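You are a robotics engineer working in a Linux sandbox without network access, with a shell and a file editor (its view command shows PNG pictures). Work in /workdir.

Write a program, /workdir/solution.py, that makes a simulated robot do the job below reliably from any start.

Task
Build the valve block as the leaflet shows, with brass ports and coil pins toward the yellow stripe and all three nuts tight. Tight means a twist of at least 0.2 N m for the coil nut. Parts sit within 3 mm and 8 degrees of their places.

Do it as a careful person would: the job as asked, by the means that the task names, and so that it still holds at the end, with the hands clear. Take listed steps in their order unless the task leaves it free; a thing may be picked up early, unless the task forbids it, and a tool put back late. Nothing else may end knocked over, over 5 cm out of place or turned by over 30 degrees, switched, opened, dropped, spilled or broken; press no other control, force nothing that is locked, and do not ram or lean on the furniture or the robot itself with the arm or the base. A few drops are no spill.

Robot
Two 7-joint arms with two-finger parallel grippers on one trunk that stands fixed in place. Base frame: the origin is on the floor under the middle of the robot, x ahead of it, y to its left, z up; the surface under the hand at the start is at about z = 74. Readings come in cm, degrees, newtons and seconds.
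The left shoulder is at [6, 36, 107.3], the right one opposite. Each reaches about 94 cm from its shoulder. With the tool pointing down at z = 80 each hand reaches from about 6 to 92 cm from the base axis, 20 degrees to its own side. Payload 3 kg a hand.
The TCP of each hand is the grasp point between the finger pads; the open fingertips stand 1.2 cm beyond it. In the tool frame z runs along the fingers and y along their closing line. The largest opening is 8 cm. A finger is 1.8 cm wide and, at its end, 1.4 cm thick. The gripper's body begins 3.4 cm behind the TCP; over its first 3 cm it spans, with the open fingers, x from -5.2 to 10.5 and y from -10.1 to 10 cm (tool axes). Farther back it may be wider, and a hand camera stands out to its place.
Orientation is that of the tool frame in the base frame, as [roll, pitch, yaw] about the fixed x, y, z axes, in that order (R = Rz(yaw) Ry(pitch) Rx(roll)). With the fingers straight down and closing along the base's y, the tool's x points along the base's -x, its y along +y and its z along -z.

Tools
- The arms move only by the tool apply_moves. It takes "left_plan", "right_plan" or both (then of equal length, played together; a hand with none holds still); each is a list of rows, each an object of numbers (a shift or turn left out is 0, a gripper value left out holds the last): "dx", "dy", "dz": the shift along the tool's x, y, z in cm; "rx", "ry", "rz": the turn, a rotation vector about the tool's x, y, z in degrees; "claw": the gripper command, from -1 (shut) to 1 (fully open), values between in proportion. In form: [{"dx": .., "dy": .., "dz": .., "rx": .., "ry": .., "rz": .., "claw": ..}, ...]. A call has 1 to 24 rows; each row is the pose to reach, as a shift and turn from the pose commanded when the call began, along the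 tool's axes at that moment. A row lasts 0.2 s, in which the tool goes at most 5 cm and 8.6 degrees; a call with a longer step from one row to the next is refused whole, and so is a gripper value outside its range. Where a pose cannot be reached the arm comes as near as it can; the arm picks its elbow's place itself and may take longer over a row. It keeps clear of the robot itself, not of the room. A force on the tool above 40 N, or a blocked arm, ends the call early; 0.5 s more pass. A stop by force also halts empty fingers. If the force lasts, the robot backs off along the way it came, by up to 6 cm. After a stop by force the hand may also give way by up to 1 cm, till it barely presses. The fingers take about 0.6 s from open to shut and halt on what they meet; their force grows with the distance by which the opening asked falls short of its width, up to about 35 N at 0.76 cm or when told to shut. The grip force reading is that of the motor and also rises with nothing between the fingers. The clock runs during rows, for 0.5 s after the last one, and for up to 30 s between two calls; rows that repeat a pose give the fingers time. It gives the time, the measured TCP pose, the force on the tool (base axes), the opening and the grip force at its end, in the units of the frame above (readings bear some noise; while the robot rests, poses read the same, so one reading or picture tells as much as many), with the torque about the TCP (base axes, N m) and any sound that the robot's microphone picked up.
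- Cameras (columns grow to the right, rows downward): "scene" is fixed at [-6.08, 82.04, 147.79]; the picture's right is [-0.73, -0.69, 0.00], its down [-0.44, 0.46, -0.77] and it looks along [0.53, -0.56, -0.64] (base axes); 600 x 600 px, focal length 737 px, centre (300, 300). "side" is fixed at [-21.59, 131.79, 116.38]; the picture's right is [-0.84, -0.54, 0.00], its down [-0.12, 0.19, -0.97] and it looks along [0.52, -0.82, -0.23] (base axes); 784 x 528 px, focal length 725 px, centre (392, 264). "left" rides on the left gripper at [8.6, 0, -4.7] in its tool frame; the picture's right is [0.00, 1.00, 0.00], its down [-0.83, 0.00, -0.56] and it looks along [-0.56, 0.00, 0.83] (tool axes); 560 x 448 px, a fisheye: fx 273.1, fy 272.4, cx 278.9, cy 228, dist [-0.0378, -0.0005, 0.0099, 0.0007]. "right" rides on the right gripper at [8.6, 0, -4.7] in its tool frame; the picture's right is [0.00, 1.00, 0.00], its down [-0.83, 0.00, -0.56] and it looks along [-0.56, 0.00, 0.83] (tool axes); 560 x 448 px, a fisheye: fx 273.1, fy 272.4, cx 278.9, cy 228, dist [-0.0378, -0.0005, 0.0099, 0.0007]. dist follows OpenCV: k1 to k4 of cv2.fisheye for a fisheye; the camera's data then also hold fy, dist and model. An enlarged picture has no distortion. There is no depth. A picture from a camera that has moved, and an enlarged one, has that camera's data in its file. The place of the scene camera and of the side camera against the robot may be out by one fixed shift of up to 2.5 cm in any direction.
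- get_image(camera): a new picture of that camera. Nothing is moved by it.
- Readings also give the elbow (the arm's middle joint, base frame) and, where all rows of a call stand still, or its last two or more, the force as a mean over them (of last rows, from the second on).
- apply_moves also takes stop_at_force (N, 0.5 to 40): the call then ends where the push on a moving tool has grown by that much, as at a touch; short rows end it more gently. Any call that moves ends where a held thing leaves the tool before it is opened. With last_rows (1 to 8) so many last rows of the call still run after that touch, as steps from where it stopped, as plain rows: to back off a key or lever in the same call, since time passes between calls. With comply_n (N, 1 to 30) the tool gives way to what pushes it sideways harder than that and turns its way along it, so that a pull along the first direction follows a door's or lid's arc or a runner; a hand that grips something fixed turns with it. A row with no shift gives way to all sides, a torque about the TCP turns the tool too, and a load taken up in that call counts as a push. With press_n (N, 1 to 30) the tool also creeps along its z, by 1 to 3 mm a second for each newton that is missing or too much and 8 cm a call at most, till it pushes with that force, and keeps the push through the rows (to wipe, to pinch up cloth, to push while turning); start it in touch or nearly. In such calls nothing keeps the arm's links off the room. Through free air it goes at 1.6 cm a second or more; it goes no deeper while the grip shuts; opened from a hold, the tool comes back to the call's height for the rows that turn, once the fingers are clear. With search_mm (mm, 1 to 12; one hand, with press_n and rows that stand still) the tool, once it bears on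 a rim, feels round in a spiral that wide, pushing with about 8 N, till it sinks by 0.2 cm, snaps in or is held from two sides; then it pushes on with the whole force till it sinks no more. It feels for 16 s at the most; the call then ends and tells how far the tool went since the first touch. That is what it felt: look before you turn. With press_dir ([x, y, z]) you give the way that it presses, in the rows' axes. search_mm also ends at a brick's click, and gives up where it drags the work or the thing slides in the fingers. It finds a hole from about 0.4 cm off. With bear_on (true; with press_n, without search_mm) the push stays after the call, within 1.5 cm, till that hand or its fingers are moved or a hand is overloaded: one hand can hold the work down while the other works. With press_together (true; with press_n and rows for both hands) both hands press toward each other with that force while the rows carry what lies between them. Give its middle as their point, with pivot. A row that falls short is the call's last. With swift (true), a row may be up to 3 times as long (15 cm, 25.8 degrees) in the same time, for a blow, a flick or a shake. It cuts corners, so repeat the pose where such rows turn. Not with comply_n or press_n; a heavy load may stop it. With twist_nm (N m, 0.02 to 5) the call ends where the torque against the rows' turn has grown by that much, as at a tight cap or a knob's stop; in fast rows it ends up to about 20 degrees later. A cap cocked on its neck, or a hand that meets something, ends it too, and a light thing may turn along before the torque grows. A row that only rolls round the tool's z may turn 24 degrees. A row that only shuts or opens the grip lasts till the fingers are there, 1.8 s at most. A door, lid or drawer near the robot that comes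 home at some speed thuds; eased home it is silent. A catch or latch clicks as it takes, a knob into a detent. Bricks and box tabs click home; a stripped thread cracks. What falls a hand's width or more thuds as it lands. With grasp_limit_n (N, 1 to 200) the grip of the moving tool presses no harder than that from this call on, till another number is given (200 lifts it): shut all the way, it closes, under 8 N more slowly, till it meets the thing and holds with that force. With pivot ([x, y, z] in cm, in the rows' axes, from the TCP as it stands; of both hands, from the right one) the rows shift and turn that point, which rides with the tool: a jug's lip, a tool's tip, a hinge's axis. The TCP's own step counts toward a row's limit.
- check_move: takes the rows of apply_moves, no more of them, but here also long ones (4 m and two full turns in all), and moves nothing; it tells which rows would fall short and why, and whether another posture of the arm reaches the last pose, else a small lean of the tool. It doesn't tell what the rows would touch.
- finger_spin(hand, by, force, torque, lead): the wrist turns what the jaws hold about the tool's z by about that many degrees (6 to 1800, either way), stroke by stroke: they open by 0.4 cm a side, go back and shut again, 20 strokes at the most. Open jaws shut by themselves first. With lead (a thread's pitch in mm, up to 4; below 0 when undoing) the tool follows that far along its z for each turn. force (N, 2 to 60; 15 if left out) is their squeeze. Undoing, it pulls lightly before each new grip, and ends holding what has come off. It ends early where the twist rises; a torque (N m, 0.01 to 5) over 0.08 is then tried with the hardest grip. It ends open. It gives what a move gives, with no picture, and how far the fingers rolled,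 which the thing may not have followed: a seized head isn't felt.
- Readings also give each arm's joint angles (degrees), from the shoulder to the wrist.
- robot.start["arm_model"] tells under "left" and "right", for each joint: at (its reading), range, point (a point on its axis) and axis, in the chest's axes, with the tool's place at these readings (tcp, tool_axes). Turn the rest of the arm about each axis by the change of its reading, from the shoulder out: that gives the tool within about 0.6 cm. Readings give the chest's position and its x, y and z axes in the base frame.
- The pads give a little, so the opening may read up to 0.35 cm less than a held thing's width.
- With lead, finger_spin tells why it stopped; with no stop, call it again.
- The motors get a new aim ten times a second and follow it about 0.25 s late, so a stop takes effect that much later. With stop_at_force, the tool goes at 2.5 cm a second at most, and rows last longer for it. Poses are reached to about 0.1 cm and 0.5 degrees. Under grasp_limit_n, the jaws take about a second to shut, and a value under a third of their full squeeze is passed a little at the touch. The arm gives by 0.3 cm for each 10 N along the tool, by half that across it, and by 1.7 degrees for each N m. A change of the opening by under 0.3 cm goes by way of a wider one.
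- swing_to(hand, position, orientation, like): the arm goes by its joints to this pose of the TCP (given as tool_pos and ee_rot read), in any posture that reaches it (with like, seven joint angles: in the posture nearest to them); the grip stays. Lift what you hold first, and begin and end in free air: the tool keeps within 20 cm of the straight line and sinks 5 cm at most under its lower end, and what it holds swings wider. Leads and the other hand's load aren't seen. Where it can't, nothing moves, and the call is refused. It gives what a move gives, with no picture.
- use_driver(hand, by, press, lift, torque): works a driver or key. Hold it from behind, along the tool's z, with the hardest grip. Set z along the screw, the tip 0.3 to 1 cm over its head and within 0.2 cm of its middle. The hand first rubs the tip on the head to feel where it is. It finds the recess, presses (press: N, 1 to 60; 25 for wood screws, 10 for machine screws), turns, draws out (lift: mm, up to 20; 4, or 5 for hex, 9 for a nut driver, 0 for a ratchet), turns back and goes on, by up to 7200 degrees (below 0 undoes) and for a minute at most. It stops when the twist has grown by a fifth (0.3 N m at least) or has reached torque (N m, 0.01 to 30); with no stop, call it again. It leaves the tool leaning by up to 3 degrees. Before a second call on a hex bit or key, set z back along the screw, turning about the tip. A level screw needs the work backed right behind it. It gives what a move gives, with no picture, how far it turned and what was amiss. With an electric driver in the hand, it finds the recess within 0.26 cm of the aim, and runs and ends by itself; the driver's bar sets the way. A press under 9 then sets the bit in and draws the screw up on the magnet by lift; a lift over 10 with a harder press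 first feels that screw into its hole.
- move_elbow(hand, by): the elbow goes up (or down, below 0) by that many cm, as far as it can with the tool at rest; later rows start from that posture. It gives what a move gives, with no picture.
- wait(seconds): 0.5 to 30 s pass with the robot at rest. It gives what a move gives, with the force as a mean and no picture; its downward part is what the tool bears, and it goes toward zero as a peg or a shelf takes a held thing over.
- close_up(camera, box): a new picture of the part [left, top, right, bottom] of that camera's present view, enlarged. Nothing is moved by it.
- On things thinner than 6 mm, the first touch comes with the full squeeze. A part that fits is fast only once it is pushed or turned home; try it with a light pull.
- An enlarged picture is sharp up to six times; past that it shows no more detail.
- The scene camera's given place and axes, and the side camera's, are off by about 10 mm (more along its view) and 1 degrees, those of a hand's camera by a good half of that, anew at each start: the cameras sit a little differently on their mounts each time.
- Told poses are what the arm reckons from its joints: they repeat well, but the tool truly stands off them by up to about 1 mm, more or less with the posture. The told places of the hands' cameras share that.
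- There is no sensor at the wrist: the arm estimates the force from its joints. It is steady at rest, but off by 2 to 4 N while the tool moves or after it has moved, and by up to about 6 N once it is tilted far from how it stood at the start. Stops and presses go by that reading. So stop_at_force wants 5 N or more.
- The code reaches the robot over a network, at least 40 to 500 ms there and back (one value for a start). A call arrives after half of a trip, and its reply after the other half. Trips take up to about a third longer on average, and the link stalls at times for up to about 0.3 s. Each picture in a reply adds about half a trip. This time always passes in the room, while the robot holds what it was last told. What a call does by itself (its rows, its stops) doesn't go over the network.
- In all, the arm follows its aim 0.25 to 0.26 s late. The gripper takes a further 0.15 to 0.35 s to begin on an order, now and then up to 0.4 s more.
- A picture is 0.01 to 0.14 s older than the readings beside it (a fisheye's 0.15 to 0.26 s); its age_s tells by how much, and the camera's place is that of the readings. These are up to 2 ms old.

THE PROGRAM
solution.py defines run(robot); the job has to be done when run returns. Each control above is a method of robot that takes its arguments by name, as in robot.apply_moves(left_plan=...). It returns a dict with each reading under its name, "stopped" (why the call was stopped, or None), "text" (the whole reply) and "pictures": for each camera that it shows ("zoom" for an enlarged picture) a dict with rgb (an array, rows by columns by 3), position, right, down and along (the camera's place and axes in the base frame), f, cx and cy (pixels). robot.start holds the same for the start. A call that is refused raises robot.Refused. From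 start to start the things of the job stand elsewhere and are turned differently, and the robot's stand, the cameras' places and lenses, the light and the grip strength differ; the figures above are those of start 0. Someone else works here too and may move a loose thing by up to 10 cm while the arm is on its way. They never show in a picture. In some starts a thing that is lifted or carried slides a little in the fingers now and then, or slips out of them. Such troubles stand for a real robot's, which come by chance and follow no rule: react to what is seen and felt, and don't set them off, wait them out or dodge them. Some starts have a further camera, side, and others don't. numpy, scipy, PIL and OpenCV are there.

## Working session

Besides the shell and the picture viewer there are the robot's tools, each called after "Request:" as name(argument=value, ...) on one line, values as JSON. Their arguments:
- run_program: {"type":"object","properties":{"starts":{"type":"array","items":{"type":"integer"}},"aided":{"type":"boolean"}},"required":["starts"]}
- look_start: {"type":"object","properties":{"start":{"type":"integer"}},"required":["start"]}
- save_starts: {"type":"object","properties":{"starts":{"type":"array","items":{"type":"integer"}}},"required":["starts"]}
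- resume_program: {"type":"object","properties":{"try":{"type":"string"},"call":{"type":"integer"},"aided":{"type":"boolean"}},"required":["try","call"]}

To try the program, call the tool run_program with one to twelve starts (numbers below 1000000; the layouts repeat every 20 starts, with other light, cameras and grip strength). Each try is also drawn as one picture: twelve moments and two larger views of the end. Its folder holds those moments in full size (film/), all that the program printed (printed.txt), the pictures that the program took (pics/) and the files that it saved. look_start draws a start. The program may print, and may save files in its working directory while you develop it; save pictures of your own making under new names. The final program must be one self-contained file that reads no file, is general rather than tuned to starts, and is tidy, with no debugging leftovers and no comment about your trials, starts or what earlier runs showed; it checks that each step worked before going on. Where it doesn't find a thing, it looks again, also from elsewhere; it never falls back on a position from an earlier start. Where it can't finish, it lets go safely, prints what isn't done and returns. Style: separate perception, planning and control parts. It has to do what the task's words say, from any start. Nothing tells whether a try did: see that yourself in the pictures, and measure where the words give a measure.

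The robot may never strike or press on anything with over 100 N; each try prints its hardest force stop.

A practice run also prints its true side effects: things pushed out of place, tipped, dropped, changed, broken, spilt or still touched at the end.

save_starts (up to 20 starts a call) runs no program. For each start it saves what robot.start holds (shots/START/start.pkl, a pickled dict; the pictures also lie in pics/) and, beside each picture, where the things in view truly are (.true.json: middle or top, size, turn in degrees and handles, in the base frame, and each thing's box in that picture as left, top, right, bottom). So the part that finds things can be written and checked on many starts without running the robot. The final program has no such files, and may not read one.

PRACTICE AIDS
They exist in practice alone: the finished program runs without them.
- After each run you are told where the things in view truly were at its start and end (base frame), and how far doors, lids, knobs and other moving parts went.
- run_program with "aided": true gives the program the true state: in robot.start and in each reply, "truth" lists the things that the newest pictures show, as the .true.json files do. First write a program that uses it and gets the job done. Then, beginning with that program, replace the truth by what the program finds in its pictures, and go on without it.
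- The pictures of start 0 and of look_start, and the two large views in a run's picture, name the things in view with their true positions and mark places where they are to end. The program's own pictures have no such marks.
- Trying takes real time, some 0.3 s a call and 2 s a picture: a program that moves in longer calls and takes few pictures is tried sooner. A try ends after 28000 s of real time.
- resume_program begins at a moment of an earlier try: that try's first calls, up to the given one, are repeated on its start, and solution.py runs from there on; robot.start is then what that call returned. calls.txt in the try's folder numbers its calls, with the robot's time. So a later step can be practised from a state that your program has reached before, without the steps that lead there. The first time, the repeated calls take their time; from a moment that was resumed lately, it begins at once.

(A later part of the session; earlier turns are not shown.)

```bash
cd /workdir; cat src/b_see.py
```

```text
# ======================================================================================
# Perception
# ======================================================================================

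# How redness, blueness and lightness change on the way into a solid of that colour.
EDGE_SIGNS = {"green": (-0.6, -0.2, 0), "red": (0.6, 0, 0), "blue": (-0.3, 0.6, 0),
              "yellow": (0.1, -1.0, 0), "metal": (-0.8, 2.0, 0), "black": (0, 0.5, -0.7)}


def ramp(values, zero, one):
    return np.clip((values - zero) / (one - zero), 0, 1)


def tones(rgb):
    """Log redness, blueness and lightness of each pixel."""
    smooth = cv2.GaussianBlur(rgb.astype(np.float32), (0, 0), 0.8) + 8
    red, green, blue = np.log(smooth).transpose(2, 0, 1)
    return np.dstack([red - green, blue - green, np.log(smooth.mean(2))])


def table_tone(rgb):
    """The commonest warm hue of a picture of the table."""
    pixels = tones(rgb).reshape(-1, 3)
    pixels = pixels[pixels[:, 0] - pixels[:, 1] > 0.08]
    hue = np.median(pixels[:, :2], 0)
    for _ in range(5):
        hue = np.median(pixels[norm(pixels[:, :2] - hue, axis=1) < 0.06, :2], 0)
    return hue


def largest_patch(mask):
    _, labels, stats, _ = cv2.connectedComponentsWithStats(cv2.morphologyEx(mask.astype(np.uint8), cv2.MORPH_OPEN, None))
    if len(stats) < 2:
        raise Failure("the table is out of sight")
    return labels == 1 + stats[1:, cv2.CC_STAT_AREA].argmax()


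def camera_pose(picture):
    pose = shift(*picture["position"])
    pose[:3, :3] = Rotation.from_matrix(np.c_[picture["right"], picture["down"], picture["along"]]).as_matrix()
    return pose


class View:
    """A picture, with the pose of its camera and its tones told from the table's."""

    def __init__(self, picture, mount, table_hue):
        self.pose, self.mount = camera_pose(picture), mount
        self.focal = np.array([picture["f"], picture.get("fy", picture["f"])])
        self.centre = np.array([picture["cx"], picture["cy"]])
        self.distortion = picture["dist"] if picture.get("model") == "fisheye" else None
        self.tones = tones(picture["rgb"])
        self.tones[..., :2] -= table_hue
        table = norm(self.tones[..., :2], axis=2) < 0.06
        self.tones[..., 2] -= np.median(self.tones[table if table.mean() > 0.02 else ..., 2])
        self.hidden = np.zeros(table.shape, np.uint8)

    @property
    def eye(self):
        return self.pose[:3, 3]

    def corrected(self, mount_error):
        view = copy.copy(self)
        view.mount = self.mount @ mount_error
        view.pose = view.mount @ inv(self.mount) @ self.pose
        return view

    def bent(self, angle):
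        return angle * np.polyval([*self.distortion[::-1], 1], angle ** 2)

    def project(self, points):
        local = (np.asarray(points) - self.eye) @ self.pose[:3, :3]
        across, depth = local[..., :2], local[..., 2:]
        if self.distortion is None:
            return across / np.maximum(depth, 0.5) * self.focal + self.centre
        radius = norm(across, axis=-1, keepdims=True) + 1e-9
        return across / radius * self.bent(np.arctan2(radius, depth)) * self.focal + self.centre

    def rays(self, pixels):
        across = (np.asarray(pixels) - self.centre) / self.focal
        if self.distortion is not None:
            angles, radius = np.linspace(0, 1.5, 300), norm(across, axis=-1, keepdims=True) + 1e-9
            across = across / radius * np.tan(np.interp(radius, self.bent(angles), angles))
        return np.insert(across, 2, 1, axis=-1) @ self.pose[:3, :3].T

    def on_level(self, pixel, height):
        """The point at that height which a pixel shows."""
        ray = self.rays(pixel)
        return self.eye + ray * (height - self.eye[2]) / min(ray[2], -1e-3)

    def pixels_per_cm(self, point):
        return self.focal[0] / norm(point - self.eye)

    def without(self, boxes, before=None):
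        """This view, leaving out what the boxes cover, or only what they cover in front of a point."""
        farthest = np.inf if before is None else moved(inv(self.pose), before)[2]
        height, width = self.hidden.shape
        rays = self.rays(np.dstack(np.meshgrid(np.arange(0.5, width, 2), np.arange(0.5, height, 2))))
        covered = np.zeros(rays.shape[:2], np.uint8)
        for item in boxes:
            eye, half = moved(inv(item.pose), self.eye), item.half + item.radius + 0.1
            local = np.moveaxis(rays @ item.pose[:3, :3], -1, 0) + 1e-12
            middle, spread = -eye[:, None, None] / local, half[:, None, None] / abs(local)
            covered |= np.maximum((middle - spread).max(0), 0) < np.minimum((middle + spread).min(0), farthest)
        view = copy.copy(self)
        view.hidden = self.hidden | cv2.resize(covered, (width, height), interpolation=cv2.INTER_NEAREST)
        return view

    def table_outline(self):
        return cv2.convexHull(cv2.findNonZero(largest_patch(self.likeness("table") > 0.5).astype(np.uint8)))

    def likeness(self, colour):
        """From 0 to 1, how well each pixel has that colour."""
        red, blue, light = self.tones.transpose(2, 0, 1)
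        if colour == "hole":
            return 1 - self.likeness("green")
        if colour == "metal":
            return 0.5 + 0.3 * self.likeness("grey")
        if colour == "ink":
            return ramp(light, 0.0, -0.3)
        if colour == "table":
            return ramp(np.hypot(red, blue), 0.1, 0.04) * ramp(light, -1.5, -1.1)
        if colour == "green":
            return ramp(red, -0.2, -0.45) * ramp(blue, 0.2, 0.05)
        if colour == "blue":
            return ramp(blue, 0.3, 0.5) * ramp(red, -0.2, -0.4)
        if colour == "red":
            return ramp(red, 0.3, 0.6) * ramp(blue, -0.3, -0.1)
        if colour == "yellow":
            return ramp(blue, -0.1, -0.28) * ramp(red, -0.3, -0.15) * ramp(red, 0.7, 0.5)
        plain = ramp(blue, 0.02, 0.08) * ramp(blue, 0.5, 0.35) * ramp(abs(red + 0.05), 0.35, 0.2)
        if colour == "black":
            very_dark = ramp(light, -0.9, -1.3) * ramp(np.hypot(red, blue - 0.1), 0.4, 0.25)
            return np.maximum(plain * ramp(light, -0.1, -0.5), very_dark)
        return plain * ramp(light, -1.0, -0.5)


def sample(image, pixels, outside=0):
    pixels = np.asarray(pixels, np.float32)
    values = cv2.remap(image, pixels.reshape(len(pixels), -1, 2), None, cv2.INTER_LINEAR, borderValue=outside)
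    return values.reshape(pixels.shape[:-1] + image.shape[2:])


def outlines(view, model, pose):
    """The shapes of a model, hindmost first, each with its outline in pixels and in the model.

    A model is a list of groups of convex solids: a base, then stacks that stand on it in a row along x.
    """
    eye = moved(inv(pose), view.eye)
    for group in [model[0], *sorted(model[1:], key=lambda group: -abs(round(middle_of([group])[0], 1) - eye[0]))]:
        for solid in sorted(group, key=lambda solid: -norm(solid.points.mean(0) - eye)):
            for shape in [solid, *(mark for mark in solid.marks if mark.normal @ (eye - mark.points[0]) > 0.5)]:
                pixels = view.project(moved(pose, shape.points))
                hull = cv2.convexHull(pixels.astype(np.float32), returnPoints=False).ravel()
                yield shape, pixels[hull], shape.points[hull]


def fill(image, polygon, value):
    cv2.fillConvexPoly(image, np.round(polygon * 8).astype(np.int32), value, shift=3)


def edge_directions(image):
    """Two layers that agree between two pictures where both have an edge running the same way."""
    image = cv2.GaussianBlur(image.astype(np.float32), (0, 0), 0.7)
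    dx, dy = (np.atleast_3d(cv2.Sobel(image, -1, 1 - k, k)) / 4 for k in (0, 1))
    energy = (dx ** 2 + dy ** 2).sum(2) + 1e-9
    weight = ramp(np.sqrt(energy), 0.04, 0.16) / energy
    return [(dx ** 2 - dy ** 2).sum(2) * weight, 2 * (dx * dy).sum(2) * weight]


Match = namedtuple("Match", "score quality pose")


def match_model(view, model, poses, radius, colour=None, detail=9.0):
    """Slides the model's picture at each pose by up to `radius` to where its colours and edges agree best.

    The score is the area explained, and the quality its share of what could be explained.
    More of `colour` right round the model counts against it.
    """
    middle = middle_of(model)
    scale = view.pixels_per_cm(moved(poses[0], middle))
    shrink = max(1, round(scale / detail))
    reach, border, rim = int(radius * scale / shrink) + 1, 250, int(0.7 * scale / shrink) + 2
    names = sorted({shape.colour for group in model for solid in group for shape in (solid, *solid.marks)} - {None})

    def reduced(image):
        return cv2.resize(image.astype(np.float32), None, fx=1 / shrink, fy=1 / shrink, interpolation=cv2.INTER_AREA)

    shown = cv2.erode(reduced(view.hidden == 0), None)
    votes = [reduced(2 * view.likeness(name) - 1) for name in names] + edge_directions(reduced(view.tones * (2, 2, 1)))
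    votes = [np.pad(vote * shown, border) for vote in votes + ([reduced(view.likeness(colour))] if colour else [])]
    matches = [Match(0.0, 0.0, poses[0])]
    for pose in poses:
        shapes = [(shape, (pixels + 0.5) / shrink - 0.5 + border) for shape, pixels, _ in outlines(view, model, pose)]
        every = np.concatenate([pixels for _, pixels in shapes])
        low, high = every.min(0).astype(int) - rim, every.max(0).astype(int) + rim + 2
        if low.min() < reach or (high + reach > votes[0].shape[::-1]).any():
            continue
        labels = np.zeros((high - low)[::-1], np.uint8)
        for shape, pixels in shapes:
            fill(labels, pixels - low, (names + [None]).index(shape.colour) + 1)
        masks = [labels == index + 1 for index in range(len(names) + 1)]
        templates = masks[:-1] + [1.5 * layer for layer in edge_directions(0.2 * np.dstack(masks))]
        most = sum(mask.sum() for mask in masks[:-1]) + np.hypot(*templates[-2:]).sum()
        distance = cv2.distanceTransform((labels == 0).astype(np.uint8), cv2.DIST_L2, 3)
        templates.append(-0.5 * ((distance > 1) & (distance <= rim)))
        window = np.s_[low[1] - reach:high[1] + reach, low[0] - reach:high[0] + reach]
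        scores = sum(cv2.matchTemplate(vote[window], template.astype(np.float32), cv2.TM_CCORR)
                     for vote, template in zip(votes, templates))
        _, best, _, where = cv2.minMaxLoc(scores)
        centre = moved(pose, middle)
        target = view.on_level(view.project(centre) + (np.array(where) - reach) * shrink, centre[2])
        matches.append(Match(best * (shrink / scale) ** 2, best / most, shift(*(target - centre)) @ pose))
    return max(matches, key=lambda match: match.score)


def locate(view, model, pose, radius, spin, depth=0.0, **options):
    """The best match within a radius of a pose, turned by up to `spin` and nearer or farther by up to `depth`."""
    middle, steps = middle_of(model), int(np.ceil(spin / 12))
    for _ in range(2):
        ray = view.eye - moved(pose, middle)
        poses = [shift(*ray / norm(ray) * nearer) @ pose @ shift(*middle) @ turn("z", yaw) @ shift(*-middle)
                 for yaw in sorted(np.linspace(-spin, spin, 2 * steps + 1), key=abs)
                 for nearer in sorted(set(np.linspace(-depth, depth, 5)), key=abs)]
        match = match_model(view, model, poses, radius, **options)
        pose, radius, depth = match.pose, max(0.5, radius / 3), depth * 0.4
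        spin, steps = 0.6 * spin / max(steps, 1), min(steps, 2)
    return match


def search(view, kind, height, model=None):
    """A match for each patch in a view that has the colour and about the size of that kind of thing."""
    model = model or kind.model
    mask = ((view.likeness(kind.colour) > 0.5) & (view.hidden == 0)).astype(np.uint8)
    _, _, stats, centres = cv2.connectedComponentsWithStats(cv2.morphologyEx(mask, cv2.MORPH_OPEN, None))
    footprint, table = np.prod((kind.high - kind.low)[:2]), view.table_outline()
    for area, centre in zip(stats[1:, cv2.CC_STAT_AREA], centres[1:]):
        point = view.on_level(centre, height + kind.middle[2])
        on_table = within_work_area(point) and cv2.pointPolygonTest(table, centre, False) > 0
        if on_table and 0.15 < area / view.pixels_per_cm(point) ** 2 / footprint < 3.5:
            yield locate(view, model, shift(*(point - kind.middle)), 0.5 * np.sqrt(footprint),
                         0 if kind is NUT else 180, colour=kind.colour)


def within_work_area(point):
    return 15 < point[0] < 105 and -60 < point[1] < 80


def table_map(views):
    """A grid of points a cm apart at the table's height, and which of them show the bare table."""
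    grid = np.dstack(np.broadcast_arrays(*np.meshgrid(np.arange(15.0, 90), np.arange(-60.0, 65)), TABLE))
    bare = np.max([sample(np.float32(view.likeness("table") * (view.hidden == 0)), view.project(grid))
                   for view in views], 0) > 0.5
    return grid, largest_patch(bare)


def leaflet_spots():
    """Points that show paper, print and bare table, in the frame of the leaflet's lower edge."""
    def on_sheet(*lines):
        points = np.concatenate([np.linspace(start, end, count) for start, end, count in lines])
        return moved(turn("x", -LEAFLET_LEAN), np.insert(points, 1, 0, axis=1))

    return {"grey": on_sheet(((-20, 1.6), (20, 1.6), 16), ((-20.5, 3), (-20.5, 12), 4), ((20.5, 3), (20.5, 12), 4),
                             ((4, 6), (4, 12), 3), ((7, 11), (18, 11), 4), ((7, 3.3), (18, 3.3), 4)),
            "ink": on_sheet(((-8, 6), (1, 3.5), 6), ((-6.5, 9.5), (1, 8), 3), ((7, 5.8), (17, 5.8), 5),
                            ((7, 8.3), (17, 8.3), 5)),
            "table": np.r_[np.linspace((-22, -1.5, 0), (22, -1.5, 0), 16), corners((-23, -0.5, 0), (23, 1, 0))]}


def find_leaflet(views):
    """The leaflet's pose, from a coarse and a fine search over all the views."""
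    centre, span, step = np.array([78.0, 10.0, -90.0]), np.array([26.0, 40.0, 28.0]), np.array([1.3, 2.0, 4.0])
    for _ in range(2):
        axes = [np.arange(c - s, c + s + d / 2, d) for c, s, d in zip(centre, span, step)]
        grid = np.stack(np.meshgrid(*axes), -1).reshape(-1, 3)
        turns = Rotation.from_euler("z", grid[:, 2:], degrees=True).as_matrix()
        votes = np.zeros((len(grid), 2))
        for colour, spots in leaflet_spots().items():
            points = np.einsum("nij,kj->nki", turns, spots) + (grid * (1, 1, 0) + TABLE * UP)[:, None]
            for view in views:
                image = np.dstack([2 * view.likeness(colour) - 1, np.ones_like(view.hidden)])
                image[view.hidden > 0] = 0
                votes += sample(image.astype(np.float32), view.project(points)).sum(1)
        best = votes[:, 0].argmax()
        centre, span, step = grid[best], step, step / 4
    score, shown = votes[best]
    if score < 0.5 * max(shown, 80):
        raise Failure("the leaflet was not found")
    return shift(*centre[:2], TABLE) @ turn("z", centre[2])


def read_leaflet(views, pose):
    """The bodies of the leaflet's finished block, station by station."""
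< truncated lines 296-340 >
...ght], (len(at), 1))]
        inside = (at > 8).all(1) & (at < np.array(covered.shape[::-1]) - 9).all(1)
        return rows[inside & (sample(covered, at) == 0)]

    def find(self, pixels, normals, signs, reach):
        """Offset and strength of the best edge along each outward normal."""
        offsets = np.arange(-reach - 2, reach + 3)
        lines = pixels[:, None] + offsets[:, None] * normals[:, None]
        tangents = normals[:, None, ::-1] * (1, -1)
        profile = np.mean([sample(self.view.tones, lines + step * tangents) for step in (-2, 0, 2)], 0)
        change = profile[:, :-2] - profile[:, 2:]
        strength = np.where(signs.any(1)[:, None], np.einsum("ijk,ik->ij", change, signs), norm(change, axis=2))
        before, here, after = strength[:, :-2], strength[:, 1:-1], strength[:, 2:]
        peaks = np.where((here >= before) & (here > after), np.maximum(here, 0), 0)
        best = np.arange(len(peaks)), (peaks * np.exp(-(offsets[2:-2] / reach) ** 2)).argmax(1)
        between = 0.5 * (after - before)[best] / np.maximum((2 * here - before - after)[best], 1e-6)
        return offsets[2:-2][best[1]] + np.clip(between, -0.5, 0.5), peaks[best]

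    def errors(self, pose):
        misses = self.view.project(moved(pose, self.points)) - self.targets
        return np.einsum("ij,ij->i", misses, self.normals) * self.cm_per_pixel

    def residuals(self, pose, tolerance):
        """Weighted errors in which far misses count for little."""
        errors = self.errors(pose) / tolerance
        return np.sign(errors) * np.sqrt(self.weights * np.log1p(errors ** 2))

    def agreement(self, pose):
        """The share of the outlines that has an edge right on it."""
        close = abs(self.errors(pose)) < np.maximum(0.05, 1.2 * self.cm_per_pixel)
        return self.weights[close].sum() / self.expected.sum()


Fit = namedtuple("Fit", "agreement pose")
LYING = (1.0, 1.0, 0.04, 0, 0, 20.0)


def fit_edges(view, model, pose, play=LYING, axes=np.eye(4), reaches=(0.35, 0.25, 0.15, 0.1, 0.07)):
    """Refines a pose on the picture's edges; `play` is how far it may shift along and turn about `axes`."""
    play = np.array(play, float)
    pivot = axes.copy()
    pivot[:3, 3] = moved(pose, middle_of(model))
    local, values = inv(pivot) @ pose, np.zeros((play > 0).sum())

    def posed(values):
        vector = np.zeros(6)
        vector[play > 0] = values
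        return pivot @ to_pose(vector * play) @ local

    for reach in reaches:
        edges = Edges(view, model, posed(values), reach)
        values = least_squares(lambda v: np.r_[edges.residuals(posed(v), reach / 3), 4 * v], values,
                               xtol=1e-4, ftol=1e-4).x
    return Fit(edges.agreement(posed(values)), posed(values))


def calibrate(sightings, model, pose):
    """The error of a camera's mount that lets all its views of one thing agree, and that thing's fit.

    Each sighting is a view with the pose at which the thing seems to be in it.
    """
    play = np.r_[np.ones(6), 3, 3, 0.05, 20, np.tile([0.05, 0.05, 0.05, 0.07, 0.07, 0.07], len(sightings))]
    values = np.zeros(len(play))

    def thing(values):
        x, y, z, yaw = (values * play)[6:10]
        return pose @ shift(x, y, z) @ turn("z", yaw)

    def as_seen(values):
        mount_error, arm_errors = (values * play)[:6], (values * play)[10:].reshape(-1, 6)
        return [view.mount @ inv(view.mount @ to_pose(mount_error + arm_error)) @ thing(values)
                for (view, _), arm_error in zip(sightings, arm_errors)]

    seen = [guess for _, guess in sightings]
    for reach, tolerance in ((0.08, 3.0), (0.08, 0.3), (0.1, 0.04), (0.08, 0.025)):
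        edges = [Edges(view, model, guess, reach) for (view, _), guess in zip(sightings, seen)]
        values = least_squares(
            lambda v: np.concatenate([0.1 / tolerance * v, *(e.residuals(p, tolerance) for e, p in zip(edges, as_seen(v)))]),
            values, xtol=1e-4, ftol=1e-5).x
        if tolerance < 1:
            seen = as_seen(values)
    return to_pose(values[:6]), Fit(min(e.agreement(guess) for e, guess in zip(edges, seen)), thing(values))


class HandCamera:
    """The camera on a gripper. Its views leave out the hand."""

    def __init__(self, robot, arm):
        self.robot, self.arm = robot, arm
        picture = robot.start["pictures"][arm.side]
        self.told_mount = inv(arm.pose) @ camera_pose(picture)
        self.error = np.eye(4)
        self.table_hue = table_tone(picture["rgb"])
        self.lens = View(picture, camera_pose(picture), self.table_hue)

    @property
    def mount(self):
        return self.told_mount @ self.error

    def view(self, picture):
        view = View(picture, self.arm.pose @ self.told_mount, self.table_hue).corrected(self.error)
        return view.without(hand_boxes(self.arm.width + 0.35, self.arm.pose)[:7])

    def wide(self):
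        return self.view(self.robot.get_image(camera=self.arm.side)["pictures"][self.arm.side])

    def zoom(self, point, radius):
        local = moved(inv(self.arm.pose @ self.mount), point)
        size = np.array(self.lens.hidden.shape[::-1])
        half = min(self.lens.focal[0] * np.arctan(radius / norm(local)), size.min() / 2)
        centre = np.clip(self.lens.project(moved(self.lens.pose, local)), half, size - half)
        frame = np.r_[centre - half, centre + half].astype(int).tolist()
        return self.view(self.robot.close_up(camera=self.arm.side, box=frame)["pictures"]["zoom"])


class Thing:
    def __init__(self, kind, pose, quality=1.0):
        self.kind, self.pose, self.quality = kind, pose, quality

    @property
    def middle(self):
        return moved(self.pose, self.kind.middle)

    def box(self, margin=0.0):
        return box(self.kind.low - margin, self.kind.high + margin, self.pose)


class Bench:
    """What is known of the table and the things on it."""

    def __init__(self, columns=()):
        self.columns = list(columns)
        self.leaflet = self.manifold = None
        self.stacks = [[] for _ in STATIONS]
        self.loose, self.walls, self.rest, self.not_found = [], [], [], []
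        self.bare_spots = np.zeros((0, 3))

    def seat(self, station, kind):
        return self.manifold @ station_pose(station, SEAT[kind.layer])

    def leaflet_boxes(self):
        if self.leaflet is None:
            return []
        boxes = [box((-21, 0, 0), (21, 1, 29.7), self.leaflet @ turn("x", -LEAFLET_LEAN))]
        boxes += [box((-21, height * np.tan(np.radians(LEAFLET_LEAN)), 0), (21, 19.3, height), self.leaflet)
                  for height in (5, 10, 16)]
        return [item._replace(radius=1.0) for item in boxes]

    def block_boxes(self):
        if self.manifold is None:
            return []
        boxes = [box((-8.5, -3.2, 0), (8.5, 3.2, BLOCK_TOP), self.manifold),
                 box((-9.4, -0.9, 0), (10.6, 0.9, 2.3), self.manifold)]
        for station, stack in enumerate(self.stacks):
            post = box((-0.4, -0.4, 0), (0.4, 0.4, POST_TOP - 0.15), self.manifold @ station_pose(station, 0))
            boxes += [post._replace(radius=0.15)] + [box(solid.points.min(0), solid.points.max(0), self.seat(station, kind))
                                                     for kind in stack for solid in kind.model[0]]
        return boxes

    def fixed_boxes(self):
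        return self.leaflet_boxes() + self.walls + self.columns

    def obstacles(self, but=None):
        rest = [] if but and but.kind is PLATE else self.rest
        loose = [thing.box() for thing in self.loose if thing is not but]
        return self.fixed_boxes() + self.block_boxes() + rest + loose

    def find_fixtures(self, views):
        """Finds the leaflet and the manifold in views of the whole table."""
        self.leaflet, model, matches = find_leaflet(views), block_model(self.stacks), []
        for view in (view.without(self.leaflet_boxes()) for view in views):
            if any(self.stacks):
                matches.append(locate(view, model, locate(view, model, self.manifold, 12, 48, detail=4).pose, 2, 8))
            else:
                matches += search(view, MANIFOLD, TABLE)
        best = max(matches, key=lambda match: match.quality, default=None)
        if not best or best.quality < 0.4:
            raise Failure("the manifold was not found")
        self.manifold = best.pose

    def find_parts(self, views, held=()):
        """Finds the parts that are neither fitted nor held, and bare places on the table."""
        grid, bare = table_map(views)
        remembered = [Thing(thing.kind, thing.pose, min(thing.quality, 0.45)) for thing in self.loose
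                      if not bare[norm((grid - thing.middle)[..., :2], axis=2) < 1.2].any()]
        self.loose, known = [], self.leaflet_boxes() + [item._replace(radius=0.3) for item in self.block_boxes()]
        elsewhere = sum(self.stacks, list(held))
        for kind in (PLATE, *BODIES, COIL, NUT):
            wanted = (1 if kind in BODIES else len(STATIONS)) - elsewhere.count(kind)
            if wanted:
                views = [view.without(known + (self.rest if kind is COIL else [])) for view in views]
                found = self.candidates(views, kind, remembered)[:wanted]
                self.loose += found
                known = [thing.box(0.2) for thing in found]
                if kind is PLATE and not self.rest:
                    self.rest = rest_under(found)
        for thing in self.loose:
            bare |= norm(grid - thing.middle, axis=2) < norm(thing.box().half) + 1
        depth = cv2.distanceTransform(np.pad(bare, 1).astype(np.uint8), cv2.DIST_L2, 5)[1:-1, 1:-1]
        self.bare_spots = grid[::3, ::3][depth[::3, ::3] > 7]

    def candidates(self, views, kind, remembered):
        """What may be parts of a kind, the likeliest first. Those that a close look did not bear out count less."""
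        things = [Thing(kind, match.pose, match.quality) for view in views
                  for match in search(view, kind, resting_heights(kind)[0])]
        things += [thing for thing in remembered if thing.kind is kind]
        for thing in things:
            thing.quality -= 0.1 * sum(other.kind is kind and norm(other.middle - thing.middle) < 2.4
                                       for other in self.not_found)
        found = []
        for thing in sorted(things, key=lambda thing: -thing.quality):
            if thing.quality > 0.33 and all(norm(thing.middle - other.middle) > 2.4 for other in found):
                found.append(thing)
        return found

    def find_walls(self, views):
        """Places the wall and its pillar, which stand by the table's near right corner."""
        grid, bare = table_map(views)
        right = grid[np.argmax(bare.sum(1) > 20), 0, 1]
        front = grid[0, np.argmax(bare[grid[:, 0, 1] < right + 40].sum(0) > 15), 0]
        corner = shift(front, right, TABLE)
        self.walls = [box((3, -40, 0), (80, -11.5, 90), corner), box((6, -40, 0), (16, -7.7, 90), corner)]

    def sight_manifold(self, view):
        """Measures the manifold's pose from close by."""
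        model = block_model(self.stacks)
        fit = fit_edges(view, model, locate(view, model, level(self.manifold), 2.0, 6).pose)
        if fit.agreement < 0.42:
            raise Failure("the manifold is not where it was")
        self.manifold = fit.pose

    def sight_part(self, view, thing):
        """Measures a loose part's pose from close by."""
        kind, fits = thing.kind, []
        view = view.without(self.block_boxes(), before=thing.middle + UP)
        for height in resting_heights(kind):
            match = locate(view, kind.model, level(thing.pose, height), 2.5, 0 if kind is NUT else 180, colour=kind.colour)
            if match.quality > 0.4:
                fits.append(fit_edges(view, kind.model, match.pose))
        best = max(fits, key=lambda fit: fit.agreement, default=None)
        if not best or best.agreement < 0.55:
            self.not_found.append(thing)
            raise Failure(f"the {kind.name} is not where it was")
        thing.pose = best.pose

    def sight_on_post(self, view, kind, station):
        """The pose of a part on a station's post, told from its seat, or None if there is none."""
        seat = self.seat(station, kind)
        heights = np.arange(0, POST_TOP - SEAT[kind.layer] + 0.1, 0.2)
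        match = match_model(view, kind.model, [seat @ shift(z=height) @ turn("z", yaw) for height in heights
                                               for yaw in (0, -7, 7, -15, 15, -25, 25)], 0.0)
        if match.quality < 0.3:
            return None
        top = match.pose[2, 3] + kind.high[2]
        post = box((-0.6, -0.6, min(top - TABLE, POST_TOP)), (0.6, 0.6, POST_TOP), self.manifold @ station_pose(station, 0))
        start = shift(*(seat - match.pose)[:2, 3]) @ match.pose
        fit = fit_edges(view.without([post] if top < TABLE + POST_TOP else []), kind.model, start, (0.03, 0.03, 1, 0, 0, 20))
        return inv(seat) @ fit.pose if fit.agreement > 0.4 else None


def rest_under(plates):
    """The box of the seal plates' rest, if the plates lie in a row as they do on it."""
    for first, middle, last in itertools.permutations([plate.middle for plate in plates], 3):
        if norm((first + last) / 2 - middle) < 1.2 and norm(last - first) < 14:
            pose = shift(*middle[:2], TABLE) @ turn("z", heading(last - first))
            return [box((-8.5, -2, 0), (8.5, 2, REST_HEIGHT), pose)]
    return []


def resting_heights(kind):
    return (TABLE + REST_HEIGHT, TABLE) if kind is PLATE else (TABLE,)


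def sight_bare_manifold(view, pose):
    """Where the manifold, which may lie either way round, seems to be to a camera that is not calibrated."""
    match = max((locate(view, MANIFOLD.model, pose @ turn("z", yaw), 3.5, 4, depth=2, detail=7) for yaw in (0, 180)),
                key=lambda match: match.score)
    return fit_edges(view, MANIFOLD.model, match.pose, (2, 2, 2, 2, 2, 20))


def sight_in_hand(view, kind, hand, pose):
    """The pose in the hand's frame of a part that is held between the pads, at about that pose."""
    tilted = [hand @ turn("y", tilt) @ pose for tilt in (0, -6, 6, -14, 14)]
    fit = fit_edges(view, kind.model, match_model(view, kind.model, tilted, 1.0).pose, (0.6, 0.2, 0.6, 0, 6, 0), hand)
    if fit.agreement < 0.5:
        raise Failure(f"the {kind.name} does not lie in the hand as it should")
    return inv(hand) @ fit.pose


def slid_in_hand(pose, first_seen, now_seen):
    """A held part's pose after the slide between two sightings. Across the pads the camera tells it outright."""
    pose = now_seen @ inv(first_seen) @ pose
    pose[1, 3] = now_seen[1, 3]
    return pose


def is_seated(kind, place):
    """Whether a part that shows at that pose from its seat is down on it, or a nut well on its thread."""
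    return place is not None and place[2, 3] < 0.4 and (kind is NUT or abs(heading(place[:3, 0])) < 6)
```

```bash
cd /workdir; cat src/c_kin.py src/d_plan.py
```

```text
# ======================================================================================
# Planning
# ======================================================================================

TRAVEL_HEIGHT = TABLE + 14.0
NEAREST = 32.0


def surface_points(boxes, spacing):
    points = []
    for item in boxes:
        axes = [np.linspace(-1, 1, int(np.ceil(2 * half / spacing)) + 1) for half in item.half]
        grid = np.stack(np.meshgrid(*axes), -1).reshape(-1, 3)
        points.append(moved(item.pose, grid[abs(grid).max(1) == 1] * item.half))
    return np.concatenate(points)


@functools.cache
def hand_points(opening):
    boxes = hand_boxes(opening)
    fine, coarse = surface_points(boxes, 0.8), surface_points(boxes, 2.5)
    return np.r_[fine[fine[:, 2] > -7.5], coarse[coarse[:, 2] <= -7.5]]


def clearance(points, obstacles, most=10.0):
    """The least distance from the points to the obstacles, counted up to `most`."""
    if not obstacles:
        return most
    points = points.T.copy()
    poses, halves, radii = map(np.array, zip(*obstacles))
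    centres, extents = poses[:, :3, 3], np.einsum("nij,nj->ni", abs(poses[:, :3, :3]), halves)
    apart = abs(centres - np.clip(centres, points.min(1), points.max(1))) - extents
    at_least = norm(np.maximum(apart, 0), axis=1) - radii
    for index in at_least.argsort():
        if at_least[index] >= most or most <= 0:
            break
        local = poses[index, :3, :3].T @ (points - centres[index, :, None])
        outside = np.maximum(abs(local) - halves[index, :, None], 0)
        most = min(most, np.sqrt((outside * outside).sum(0).min()) - radii[index])
    return most


def hand_clearance(pose, opening, obstacles, most=4.0):
    return clearance(moved(pose, hand_points(round(opening, 1))), obstacles, most)


def lowest_point(pose, opening):
    return moved(pose, hand_points(round(opening, 1)))[:, 2].min()


class Chain:
    """The kinematics of one arm."""

    LINK_RADIUS = 5.8
    ELBOW_ROOM = 3.5

    def __init__(self, start, side):
        model = start["arm_model"][side]
        chest = shift(*start["chest position"])
        chest[:3, :3] = np.transpose(start["chest axes"])
        self.outward = 1.0 if side == "left" else -1.0
        self.zero = np.array(model["at"])
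        self.low, self.high = np.transpose(model["range"])
        self.points = moved(chest, model["point"])
        self.axes = np.array(model["axis"]) @ chest[:3, :3].T
        self.tool = chest @ shift(*model["tcp"])
        self.tool[:3, :3] = Rotation.from_matrix(chest[:3, :3] @ np.transpose(model["tool_axes"])).as_matrix()
        self.shoulder = self.points[0]
        self.column = Box(shift(*self.shoulder - 16 * UP), 16 * UP, 11.0)
        self.walls = []

    def forward(self, joints):
        """The tool's pose, and a point and the axis of each joint."""
        pose, points, axes = np.eye(4), [], []
        for point, axis, angle in zip(self.points, self.axes, np.radians(joints - self.zero)):
            points.append(pose[:3, :3] @ point + pose[:3, 3])
            axes.append(pose[:3, :3] @ axis)
            pose[:3, :3] = pose[:3, :3] @ cv2.Rodrigues(axis * angle)[0]
            pose[:3, 3] = points[-1] - pose[:3, :3] @ point
        return pose @ self.tool, np.array(points), np.array(axes)

    def solve(self, goal, joints, keep_swivel=False):
        """The joint angles nearest to `joints` that give the pose, or None."""
        weights = np.array([1, 1, 0.1 if keep_swivel else 1, 1, 1, 1, 1])
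        for _ in range(30):
            pose, points, axes = self.forward(joints)
            twist = cv2.Rodrigues(goal[:3, :3] @ pose[:3, :3].T)[0].ravel()
            error = np.r_[(goal[:3, 3] - pose[:3, 3]) / 40, twist]
            if norm(error) < 2e-3:
                return joints
            jacobian = np.c_[np.cross(axes, pose[:3, 3] - points) / 40, axes].T * weights
            step = weights * (jacobian.T @ np.linalg.solve(jacobian @ jacobian.T + 1e-4 * np.eye(6), error))
            joints = joints + np.degrees(step) / max(1.0, abs(step).max() / 0.5)
        return None

    def slack(self, joints):
        """About how many degrees a posture keeps from its limits, a stretched elbow and the walls on the right."""
        if joints is None:
            return -np.inf
        room = np.inf
        if self.outward < 0:
            balls = self.forearm(joints)
            room = min(self.ELBOW_ROOM + balls[0, 1] - self.shoulder[1], clearance(balls, self.walls) - self.LINK_RADIUS)
        return min((joints - self.low).min(), (self.high - joints).min(), joints[3] - 34, 2.5 * room)

    def posture(self, pose):
        """The posture for a pose with the elbow as high as may be, or None where it is not within easy reach."""
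        offset = pose[:3, 3] - self.shoulder
        roll = self.outward * self.describe(pose)[5] - 45
        if norm(offset - 21 * pose[:3, 2]) > 80:
            return None
        for swivel in (0, -15, 15, -30, 30, -50, 50):
            seed = np.array([-self.outward * heading(offset) - swivel, 30, swivel, 110, 0, 40, roll])
            joints = self.solve(pose, seed, keep_swivel=True)
            if joints is None or self.slack(joints) > 6:
                return joints
        return None

    def forearm(self, joints):
        """The centres of balls that cover the forearm, with the wide elbow and the bulge at the wrist."""
        _, points, axes = self.forward(joints)
        centres = np.linspace(points[3], points[4], 8)
        return np.r_[centres, centres[0] + axes[3] * [[-5.3], [5.3]], centres[-3:] + axes[5] * [[-5.0], [-6.5], [-7.0]]]

    def describe(self, pose):
        """Position, lean and the wrist's roll from the middle of its range."""
        axis = np.cross(-UP, pose[:3, 2])
        lean = axis / max(norm(axis), 1e-9) * np.degrees(np.arctan2(norm(axis), -pose[2, 2]))
        yaw = heading(-to_pose(np.r_[0, 0, 0, -lean])[:3, :3] @ pose[:3, 0])
        roll = wrapped(yaw - heading(pose[:3, 3] - self.shoulder) + 45 * self.outward)
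        return np.r_[pose[:3, 3], lean[:2], roll]

    def compose(self, values):
        yaw = values[5] + heading(values[:3] - self.shoulder) - 45 * self.outward
        return to_pose(np.r_[values[:5], 0]) @ hand_pose((0, 0, 0), yaw)

    def line(self, start, goal, step=4.5):
        """Poses along a straight line, with the wrist rolling the way that it is able to."""
        a, b = self.describe(start), self.describe(goal)
        count = max(1, int(np.ceil(norm(b[:3] - a[:3]) / step)))
        while True:
            poses = [self.compose(values) for values in np.linspace(a, b, count + 1)]
            largest = max(gap(p, q)[1] for p, q in zip(poses, poses[1:]))
            if largest <= 8.2:
                return poses[1:]
            count = int(np.ceil(count * largest / 8.0))


Leg = namedtuple("Leg", "posture poses")


def plan_postures(chain, joints, poses, obstacles):
    """Splits a path into legs, with a change of the elbow's place between them where one is needed."""
    legs, least = [Leg(None, [])], min(2.0, chain.slack(joints) - 1)
    for before, pose in zip(poses, poses[1:]):
        after = chain.solve(pose, joints)
        if chain.slack(after) < least:
            after = chain.posture(pose)
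            change = None if after is None else chain.solve(before, after)
            if chain.slack(change) < least or abs(change - joints).max() > 90:
                return None
            legs.append(Leg(change, []))
        if clearance(chain.forearm(after), obstacles) < chain.LINK_RADIUS + 1:
            return None
        legs[-1].poses.append(pose)
        joints = after
    final = chain.posture(poses[-1])
    return legs + ([Leg(final, [])] if final is not None and 20 < abs(final - joints).max() < 90 else [])


def plan_route(chain, joints, start, goal, opening, obstacles):
    """Legs that lead up, across and down to the goal, clear of the obstacles."""
    margin = min(2.5, *(hand_clearance(raised(pose, height), opening, obstacles) - 0.3
                        for pose in (start, goal) for height in (0, 3, 6)))

    def over(pose, height, aside=(0, 0)):
        return shift(max(aside[0], min(0.0, NEAREST - pose[0, 3])), aside[1], max(0.0, height - pose[2, 3])) @ pose

    asides = ((0, 0), (-10, 0), (12, 0), (0, 13 * chain.outward), (0, -14 * chain.outward), (-22, 0))
    detours = itertools.product((0, 8, 18), asides, asides)
    for lift, from_start, from_goal in sorted(detours, key=lambda detour: sum(map(norm, detour))):
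        height = TRAVEL_HEIGHT + lift
        stops = [start, over(start, height), over(start, height, from_start),
                 over(goal, height, from_goal), over(goal, height), goal]
        poses = [pose for a, b in zip(stops, stops[1:]) if not near(a, b, 1e-3, 1e-3) for pose in chain.line(a, b)]
        if all(hand_clearance(pose, opening, obstacles) >= max(margin, 0.1) for pose in poses):
            legs = plan_postures(chain, joints, [start, *poses], obstacles)
            if legs:
                return legs
    raise Failure("no clear way for the arm")


OPEN, AJAR, SHUT = 4.4, 3.6, 0.0
PARKING = {"left": hand_pose((38, 62, 108), 0, 12), "right": hand_pose((48, -29, 108), 0, 15)}
LOOK_HEIGHT = 6.0
APART = 2.0
LONGEST_STROKE = 80
# Where the TCP goes on each part (along it, and above its underside), and how far it may be let fall.
GRIP_POINT = {"plate": (-3.2, 1.15), "body": (-1.0, 2.4), "coil": (0.0, 2.2), "nut": (0.0, 1.5)}
MOST_FALL = {"plate": 0.75, "body": 0.35, "coil": 0.15, "nut": 0.05}

Grasp = namedtuple("Grasp", "cost arm yaw pitch twist opening")
Transfer = namedtuple("Transfer", "thing grasp relay")
Tightening = namedtuple("Tightening", "turner yaw stroke holder path opening")


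def grip_pose(thing, yaw, pitch):
    """The hand's pose in the frame of a part."""
    along, height = GRIP_POINT[thing.kind.layer]
    grip = hand_pose((0, along if yaw % 180 or thing.kind is NUT else thing.kind.middle[1] - 0.4, height), yaw, pitch)
    tips = thing.pose[2, 3] + lowest_point(grip, OPEN)
    return raised(grip, max(0.0, TABLE + (0.1 if thing.kind is PLATE else 0.3) - tips))


def grasp_pose(thing, grasp):
    return thing.pose @ grip_pose(thing, grasp.yaw + grasp.twist, grasp.pitch)


class Planner:
    """Chooses hands, grips and places from what is known of the bench."""

    def __init__(self, bench, arms):
        self.bench, self.arms = bench, arms
        self.setbacks = []
        self.parked_other = {}
        for arm, other in itertools.permutations(arms):
            pose = PARKING[other.side]
            self.parked_other[arm] = arm_boxes(other.chain, other.chain.posture(pose), pose, OPEN)

    def reaches(self, arm, pose):
        """Whether the arm gets to a pose while the other is parked."""
        joints, other = arm.chain.posture(pose), self.parked_other[arm]
        return (joints is not None and hand_clearance(pose, OPEN, other) > 2.5
                and clearance(arm.chain.forearm(joints), other + self.bench.fixed_boxes()) > Chain.LINK_RADIUS + 2)

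    def accessible(self, arm, pose, opening, obstacles, margin=0.4):
        """Whether the hand can come straight down to the pose."""
        heights = (0, 1.5, 3, 4.5, LOOK_HEIGHT, max(LOOK_HEIGHT, TRAVEL_HEIGHT - pose[2, 3]))
        return (all(hand_clearance(raised(pose, height), opening, obstacles) > margin for height in heights)
                and all(self.reaches(arm, raised(pose, height)) for height in (0, heights[-1])))

    def grasps(self, thing, square):
        """The ways to take a part, the best first. A grasp that is not square turns the part as it shuts."""
        yaws = range(0, 360, 30) if thing.kind is NUT else (90, 270) if square else (90, 270, 0, 180)
        twists = (0,) if square or thing.kind is NUT else (0, -15, 15, -30, 30)
        steepest = 24 if not square else 0 if thing.kind in (PLATE, NUT) else 18
        pitches = range(-steepest, steepest + 1, 6)
        grasps = []
        for arm, yaw, pitch, twist in itertools.product(self.arms, yaws, pitches, twists):
            crosswise = thing.kind is not NUT and yaw % 180 == 0
            width = thing.kind.high[1] - thing.kind.low[1] + 1.2 if crosswise else OPEN
            values = arm.chain.describe(thing.pose @ hand_pose((0, 0, 0), yaw + twist))
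            cost = (abs(pitch) / 8 + abs(twist) / 10 + 5 * crosswise + (values[5] / 150) ** 2
                    + abs(values[1] - arm.chain.shoulder[1]) / 40 + (thing.kind is PLATE and yaw == 90)
                    + 2 * self.setbacks.count((thing.kind, arm, yaw)) + 3 * (thing.quality < 0.5))
            grasps.append(Grasp(cost, arm, yaw, pitch, twist, min(8.0, width + abs(twist) / 25)))
        return sorted(grasps, key=lambda grasp: grasp.cost)

    def can_take(self, thing, grasp, obstacles):
        return self.accessible(grasp.arm, grasp_pose(thing, grasp), grasp.opening, obstacles)

    def release_height(self, kind, station, grip, leeway=0.0):
        """How far above its seat the hand has to let a part go, or None where that is too far."""
        centred = grip @ shift(y=inv(grip)[1, 3])
        seated, boxes = self.bench.seat(station, kind) @ centred, self.bench.block_boxes()
        return next((height for height in np.arange(0.04, MOST_FALL[kind.layer] + leeway, 0.05)
                     if hand_clearance(raised(seated, height), AJAR, boxes) > 0.1), None)

    def can_fit(self, arm, kind, station, grip):
        pose = self.bench.seat(station, kind) @ grip
        sweep = (0, 45, 90, 135, 170) if kind is NUT else (0,)
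        return (arm.chain.describe(pose)[5] - sweep[-1] > -150
                and all(self.accessible(arm, pose @ turn("z", roll), AJAR, self.bench.fixed_boxes()) for roll in sweep)
                and self.release_height(kind, station, grip) is not None)

    def direct_grasp(self, thing, station, obstacles):
        return next((grasp for grasp in self.grasps(thing, square=True) if self.can_take(thing, grasp, obstacles)
                     and self.can_fit(grasp.arm, thing.kind, station, grip_pose(thing, grasp.yaw, grasp.pitch))), None)

    def grasp_on_post(self, thing, station):
        for grasp in self.grasps(thing, square=True):
            if (self.accessible(grasp.arm, grasp_pose(thing, grasp), AJAR, self.bench.obstacles(), 0.0)
                    and self.can_fit(grasp.arm, thing.kind, station, grip_pose(thing, grasp.yaw, grasp.pitch))):
                return grasp
        raise Failure(f"no hand can get at the {thing.kind.name} on its post")

    def places(self, thing, arm, grip, opening):
        """Poses at which an arm can set a part down, the handiest first."""
        obstacles, spots = self.bench.obstacles(but=thing), self.bench.bare_spots
        costs = norm(spots - thing.middle, axis=1) + 1.5 * norm(spots - (48, 10 * arm.chain.outward, TABLE), axis=1)
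        clear = (spot for spot in spots[costs.argsort()] if clearance(spot[None], obstacles) > 7)
        for spot in itertools.islice(clear, 0, 60, 3):
            for yaw in sorted(range(-150, 181, 30), key=abs):
                pose = shift(*spot) @ turn("z", heading(thing.pose[:3, 0]) + yaw) @ shift(0, -thing.kind.middle[1])
                if self.accessible(arm, pose @ grip, opening, obstacles, 1.0):
                    yield pose

    def transfer(self, kind, station):
        """A part and a grasp that bring it to the station, or else to a place from which that can be done."""
        things = [thing for thing in self.bench.loose if thing.kind is kind]
        if not things:
            raise Failure(f"no {kind.name} was found")
        direct = [Transfer(thing, self.direct_grasp(thing, station, self.bench.obstacles(but=thing)), None)
                  for thing in things]
        if any(plan.grasp for plan in direct):
            return min((plan for plan in direct if plan.grasp), key=lambda plan: plan.grasp.cost)
        for thing in things:
            obstacles = self.bench.obstacles(but=thing)
            possible = (grasp for grasp in self.grasps(thing, square=False) if self.can_take(thing, grasp, obstacles))
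            for grasp in itertools.islice(possible, 4):
                for pose in self.places(thing, grasp.arm, grip_pose(thing, grasp.yaw, grasp.pitch), grasp.opening):
                    if all(self.direct_grasp(Thing(kind, pose @ turn("z", yaw)), station, obstacles) for yaw in (-8, 8)):
                        return Transfer(thing, grasp, pose)
        raise Failure(f"no hand can get at the {kind.name}")

    def viewpoint(self, arm, point, roll, pitch, distance):
        """A pose from which a hand's camera looks at a point, with about that pitch, or None."""
        obstacles = self.bench.obstacles()
        for change in (0, -12, 12, -24):
            pose = arm.chain.compose(np.r_[point, 0, 0, roll]) @ turn("y", pitch + change)
            camera = pose @ arm.camera.mount
            pose = shift(*(point - distance * camera[:3, 2] - camera[:3, 3])) @ pose
            pose = raised(pose, max(0.0, TRAVEL_HEIGHT - 1.5 - lowest_point(pose, OPEN)))
            if hand_clearance(pose, OPEN, obstacles) > 1.8 and self.reaches(arm, pose):
                return pose
        return None

    def nut_grip(self, station):
        return moved(self.bench.seat(station, NUT), (0, *GRIP_POINT["nut"]))

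    @staticmethod
    def stroke(arm, pose, joints, obstacles, margin, longest):
        """Where the free part of a stroke round a pose begins, and its length."""
        reach = {}
        for way in (-1, 1):
            reach[way], rolled = 0, joints
            while reach[way] < longest / 2 and joints is not None:
                goal = pose @ turn("z", way * (reach[way] + 5))
                rolled = arm.chain.solve(goal, rolled)
                if (arm.chain.slack(rolled) < 2 or hand_clearance(goal, AJAR, obstacles, margin) < margin
                        or clearance(arm.chain.forearm(rolled), obstacles) < Chain.LINK_RADIUS + margin):
                    break
                reach[way] += 5
        return -reach[-1], reach[-1] + reach[1]

    def turner_pose(self, arm, station, obstacles):
        """The pose on a nut in the middle of the hand's longest free roll, or None."""
        point = self.nut_grip(station)
        poses = [arm.chain.compose(np.r_[point, 0, 0, roll]) for roll in range(150, -151, -10)]
        runs = itertools.groupby(poses, lambda pose: hand_clearance(pose, AJAR, obstacles, APART) >= APART)
        run = max((list(run) for free, run in runs if free), key=len, default=None)
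        return run and run[0] @ turn("z", 5 * (len(run) - 1))

    def tightenings(self, station):
        """Ways to tighten a nut while the other hand keeps the manifold from turning along, the best first."""
        bench, short = self.bench, []
        others = bench.fixed_boxes() + bench.block_boxes()[1:] + bench.rest + [thing.box(0.3) for thing in bench.loose]
        for path, opening in itertools.chain(nut_holds(station), corner_stops(station)):
            if all(hand_clearance(bench.manifold @ step, opening, others, 0.3) >= 0.3 for step in path[::-1]):
                for turner, holder in itertools.permutations(self.arms):
                    plan = self.tightening(station, turner, holder, path, opening)
                    if plan and plan.stroke >= 60:
                        yield plan
                    elif plan:
                        short.append(plan)
        yield from sorted(short, key=lambda plan: -plan.stroke)

    def tightening(self, station, turner, holder, path, opening):
        """The plan for these roles and this path of the holding hand, or None where the arms have no room for it."""
        fixed, hold = self.bench.fixed_boxes(), self.bench.manifold @ path[-1]
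        joints = holder.chain.posture(self.bench.manifold @ path[0])
        joints = None if joints is None else holder.chain.solve(hold, joints)
        if holder.chain.slack(joints) < 3 or clearance(holder.chain.forearm(joints), fixed) < Chain.LINK_RADIUS + 1:
            return None
        room = arm_boxes(holder.chain, joints, hold, opening) + fixed
        pose = self.turner_pose(turner, station, room)
        joints = None if pose is None else turner.chain.posture(pose)
        if joints is None or not self.accessible(turner, pose, AJAR, room, APART - 0.5):
            return None
        first, stroke = self.stroke(turner, pose, joints, room, APART, LONGEST_STROKE)
        yaw = heading(-pose[:3, 0]) - first - stroke / 2
        return Tightening(turner, yaw, stroke, holder, path, opening) if stroke >= 20 else None


def nut_holds(station):
    """Paths in the manifold's frame, with their openings, that lead round the nut at the other end."""
    if STATIONS[station]:
        for pitch, yaw in itertools.product((45, 30, -30, 60), range(0, 360, 15)):
            hold = hand_pose((-STATIONS[station], POST_Y, 0), yaw, pitch) @ shift(z=-0.5)
            tips = moved(hold, corners((-0.9, 0, 1.2), (0.9, 0, 1.2)))[:, 2].min()
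            hold = raised(hold, SEAT["nut"] + 0.35 - tips)
            yield [raised(hold, height) for height in (6, 4, 2, 0)], OPEN + 0.4


def corner_stops(station):
    """Paths in the manifold's frame that set shut fingertips in the way of a corner that would swing round."""
    for lean, end in itertools.product((25, 15, 35, 45, 55), (1, -1)):
        if end * STATIONS[station] <= 0:
            for pose in fingertip_poses(lean):
                stop = shift(7.7, -3.3) @ pose
                path = [shift(1, -1, height) @ stop for height in (12, 9, 6, 4, 2, 0)] + [stop]
                yield [turn("z", 90 - 90 * end) @ step for step in path], SHUT


@functools.cache
def fingertip_poses(lean):
    """Poses of a shut hand of that lean whose fingertips touch a low wall at y = 0, from x = 0 on."""
    poses = []
    for way, yaw in itertools.product(range(-120, 46, 15), range(0, 360, 15)):
        pose = turn("z", way) @ turn("y", lean) @ hand_pose((0, 0, 0), yaw)
        points = moved(pose, hand_points(SHUT))
        floor = points[norm(points, axis=1) < 3, 2].min() - 1.3
        low = points[points[:, 2] < floor + BLOCK_TOP + 0.1]
        touching = low[low[:, 1] > low[:, 1].max() - 0.1]
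        if points[:, 2].min() > floor + 0.8 and norm(touching, axis=1).max() < 3:
            poses.append(shift(-touching[:, 0].min(), -low[:, 1].max(), -floor) @ pose)
    return poses


def arm_boxes(chain, joints, pose, opening):
    """The room that an arm takes up."""
    forearm = chain.forearm(joints)
    links = [Box(shift(*point), np.zeros(3), chain.LINK_RADIUS)
             for point in (*forearm, *np.linspace(chain.shoulder, forearm[0], 5, endpoint=False))]
    return hand_boxes(opening, pose) + links
```

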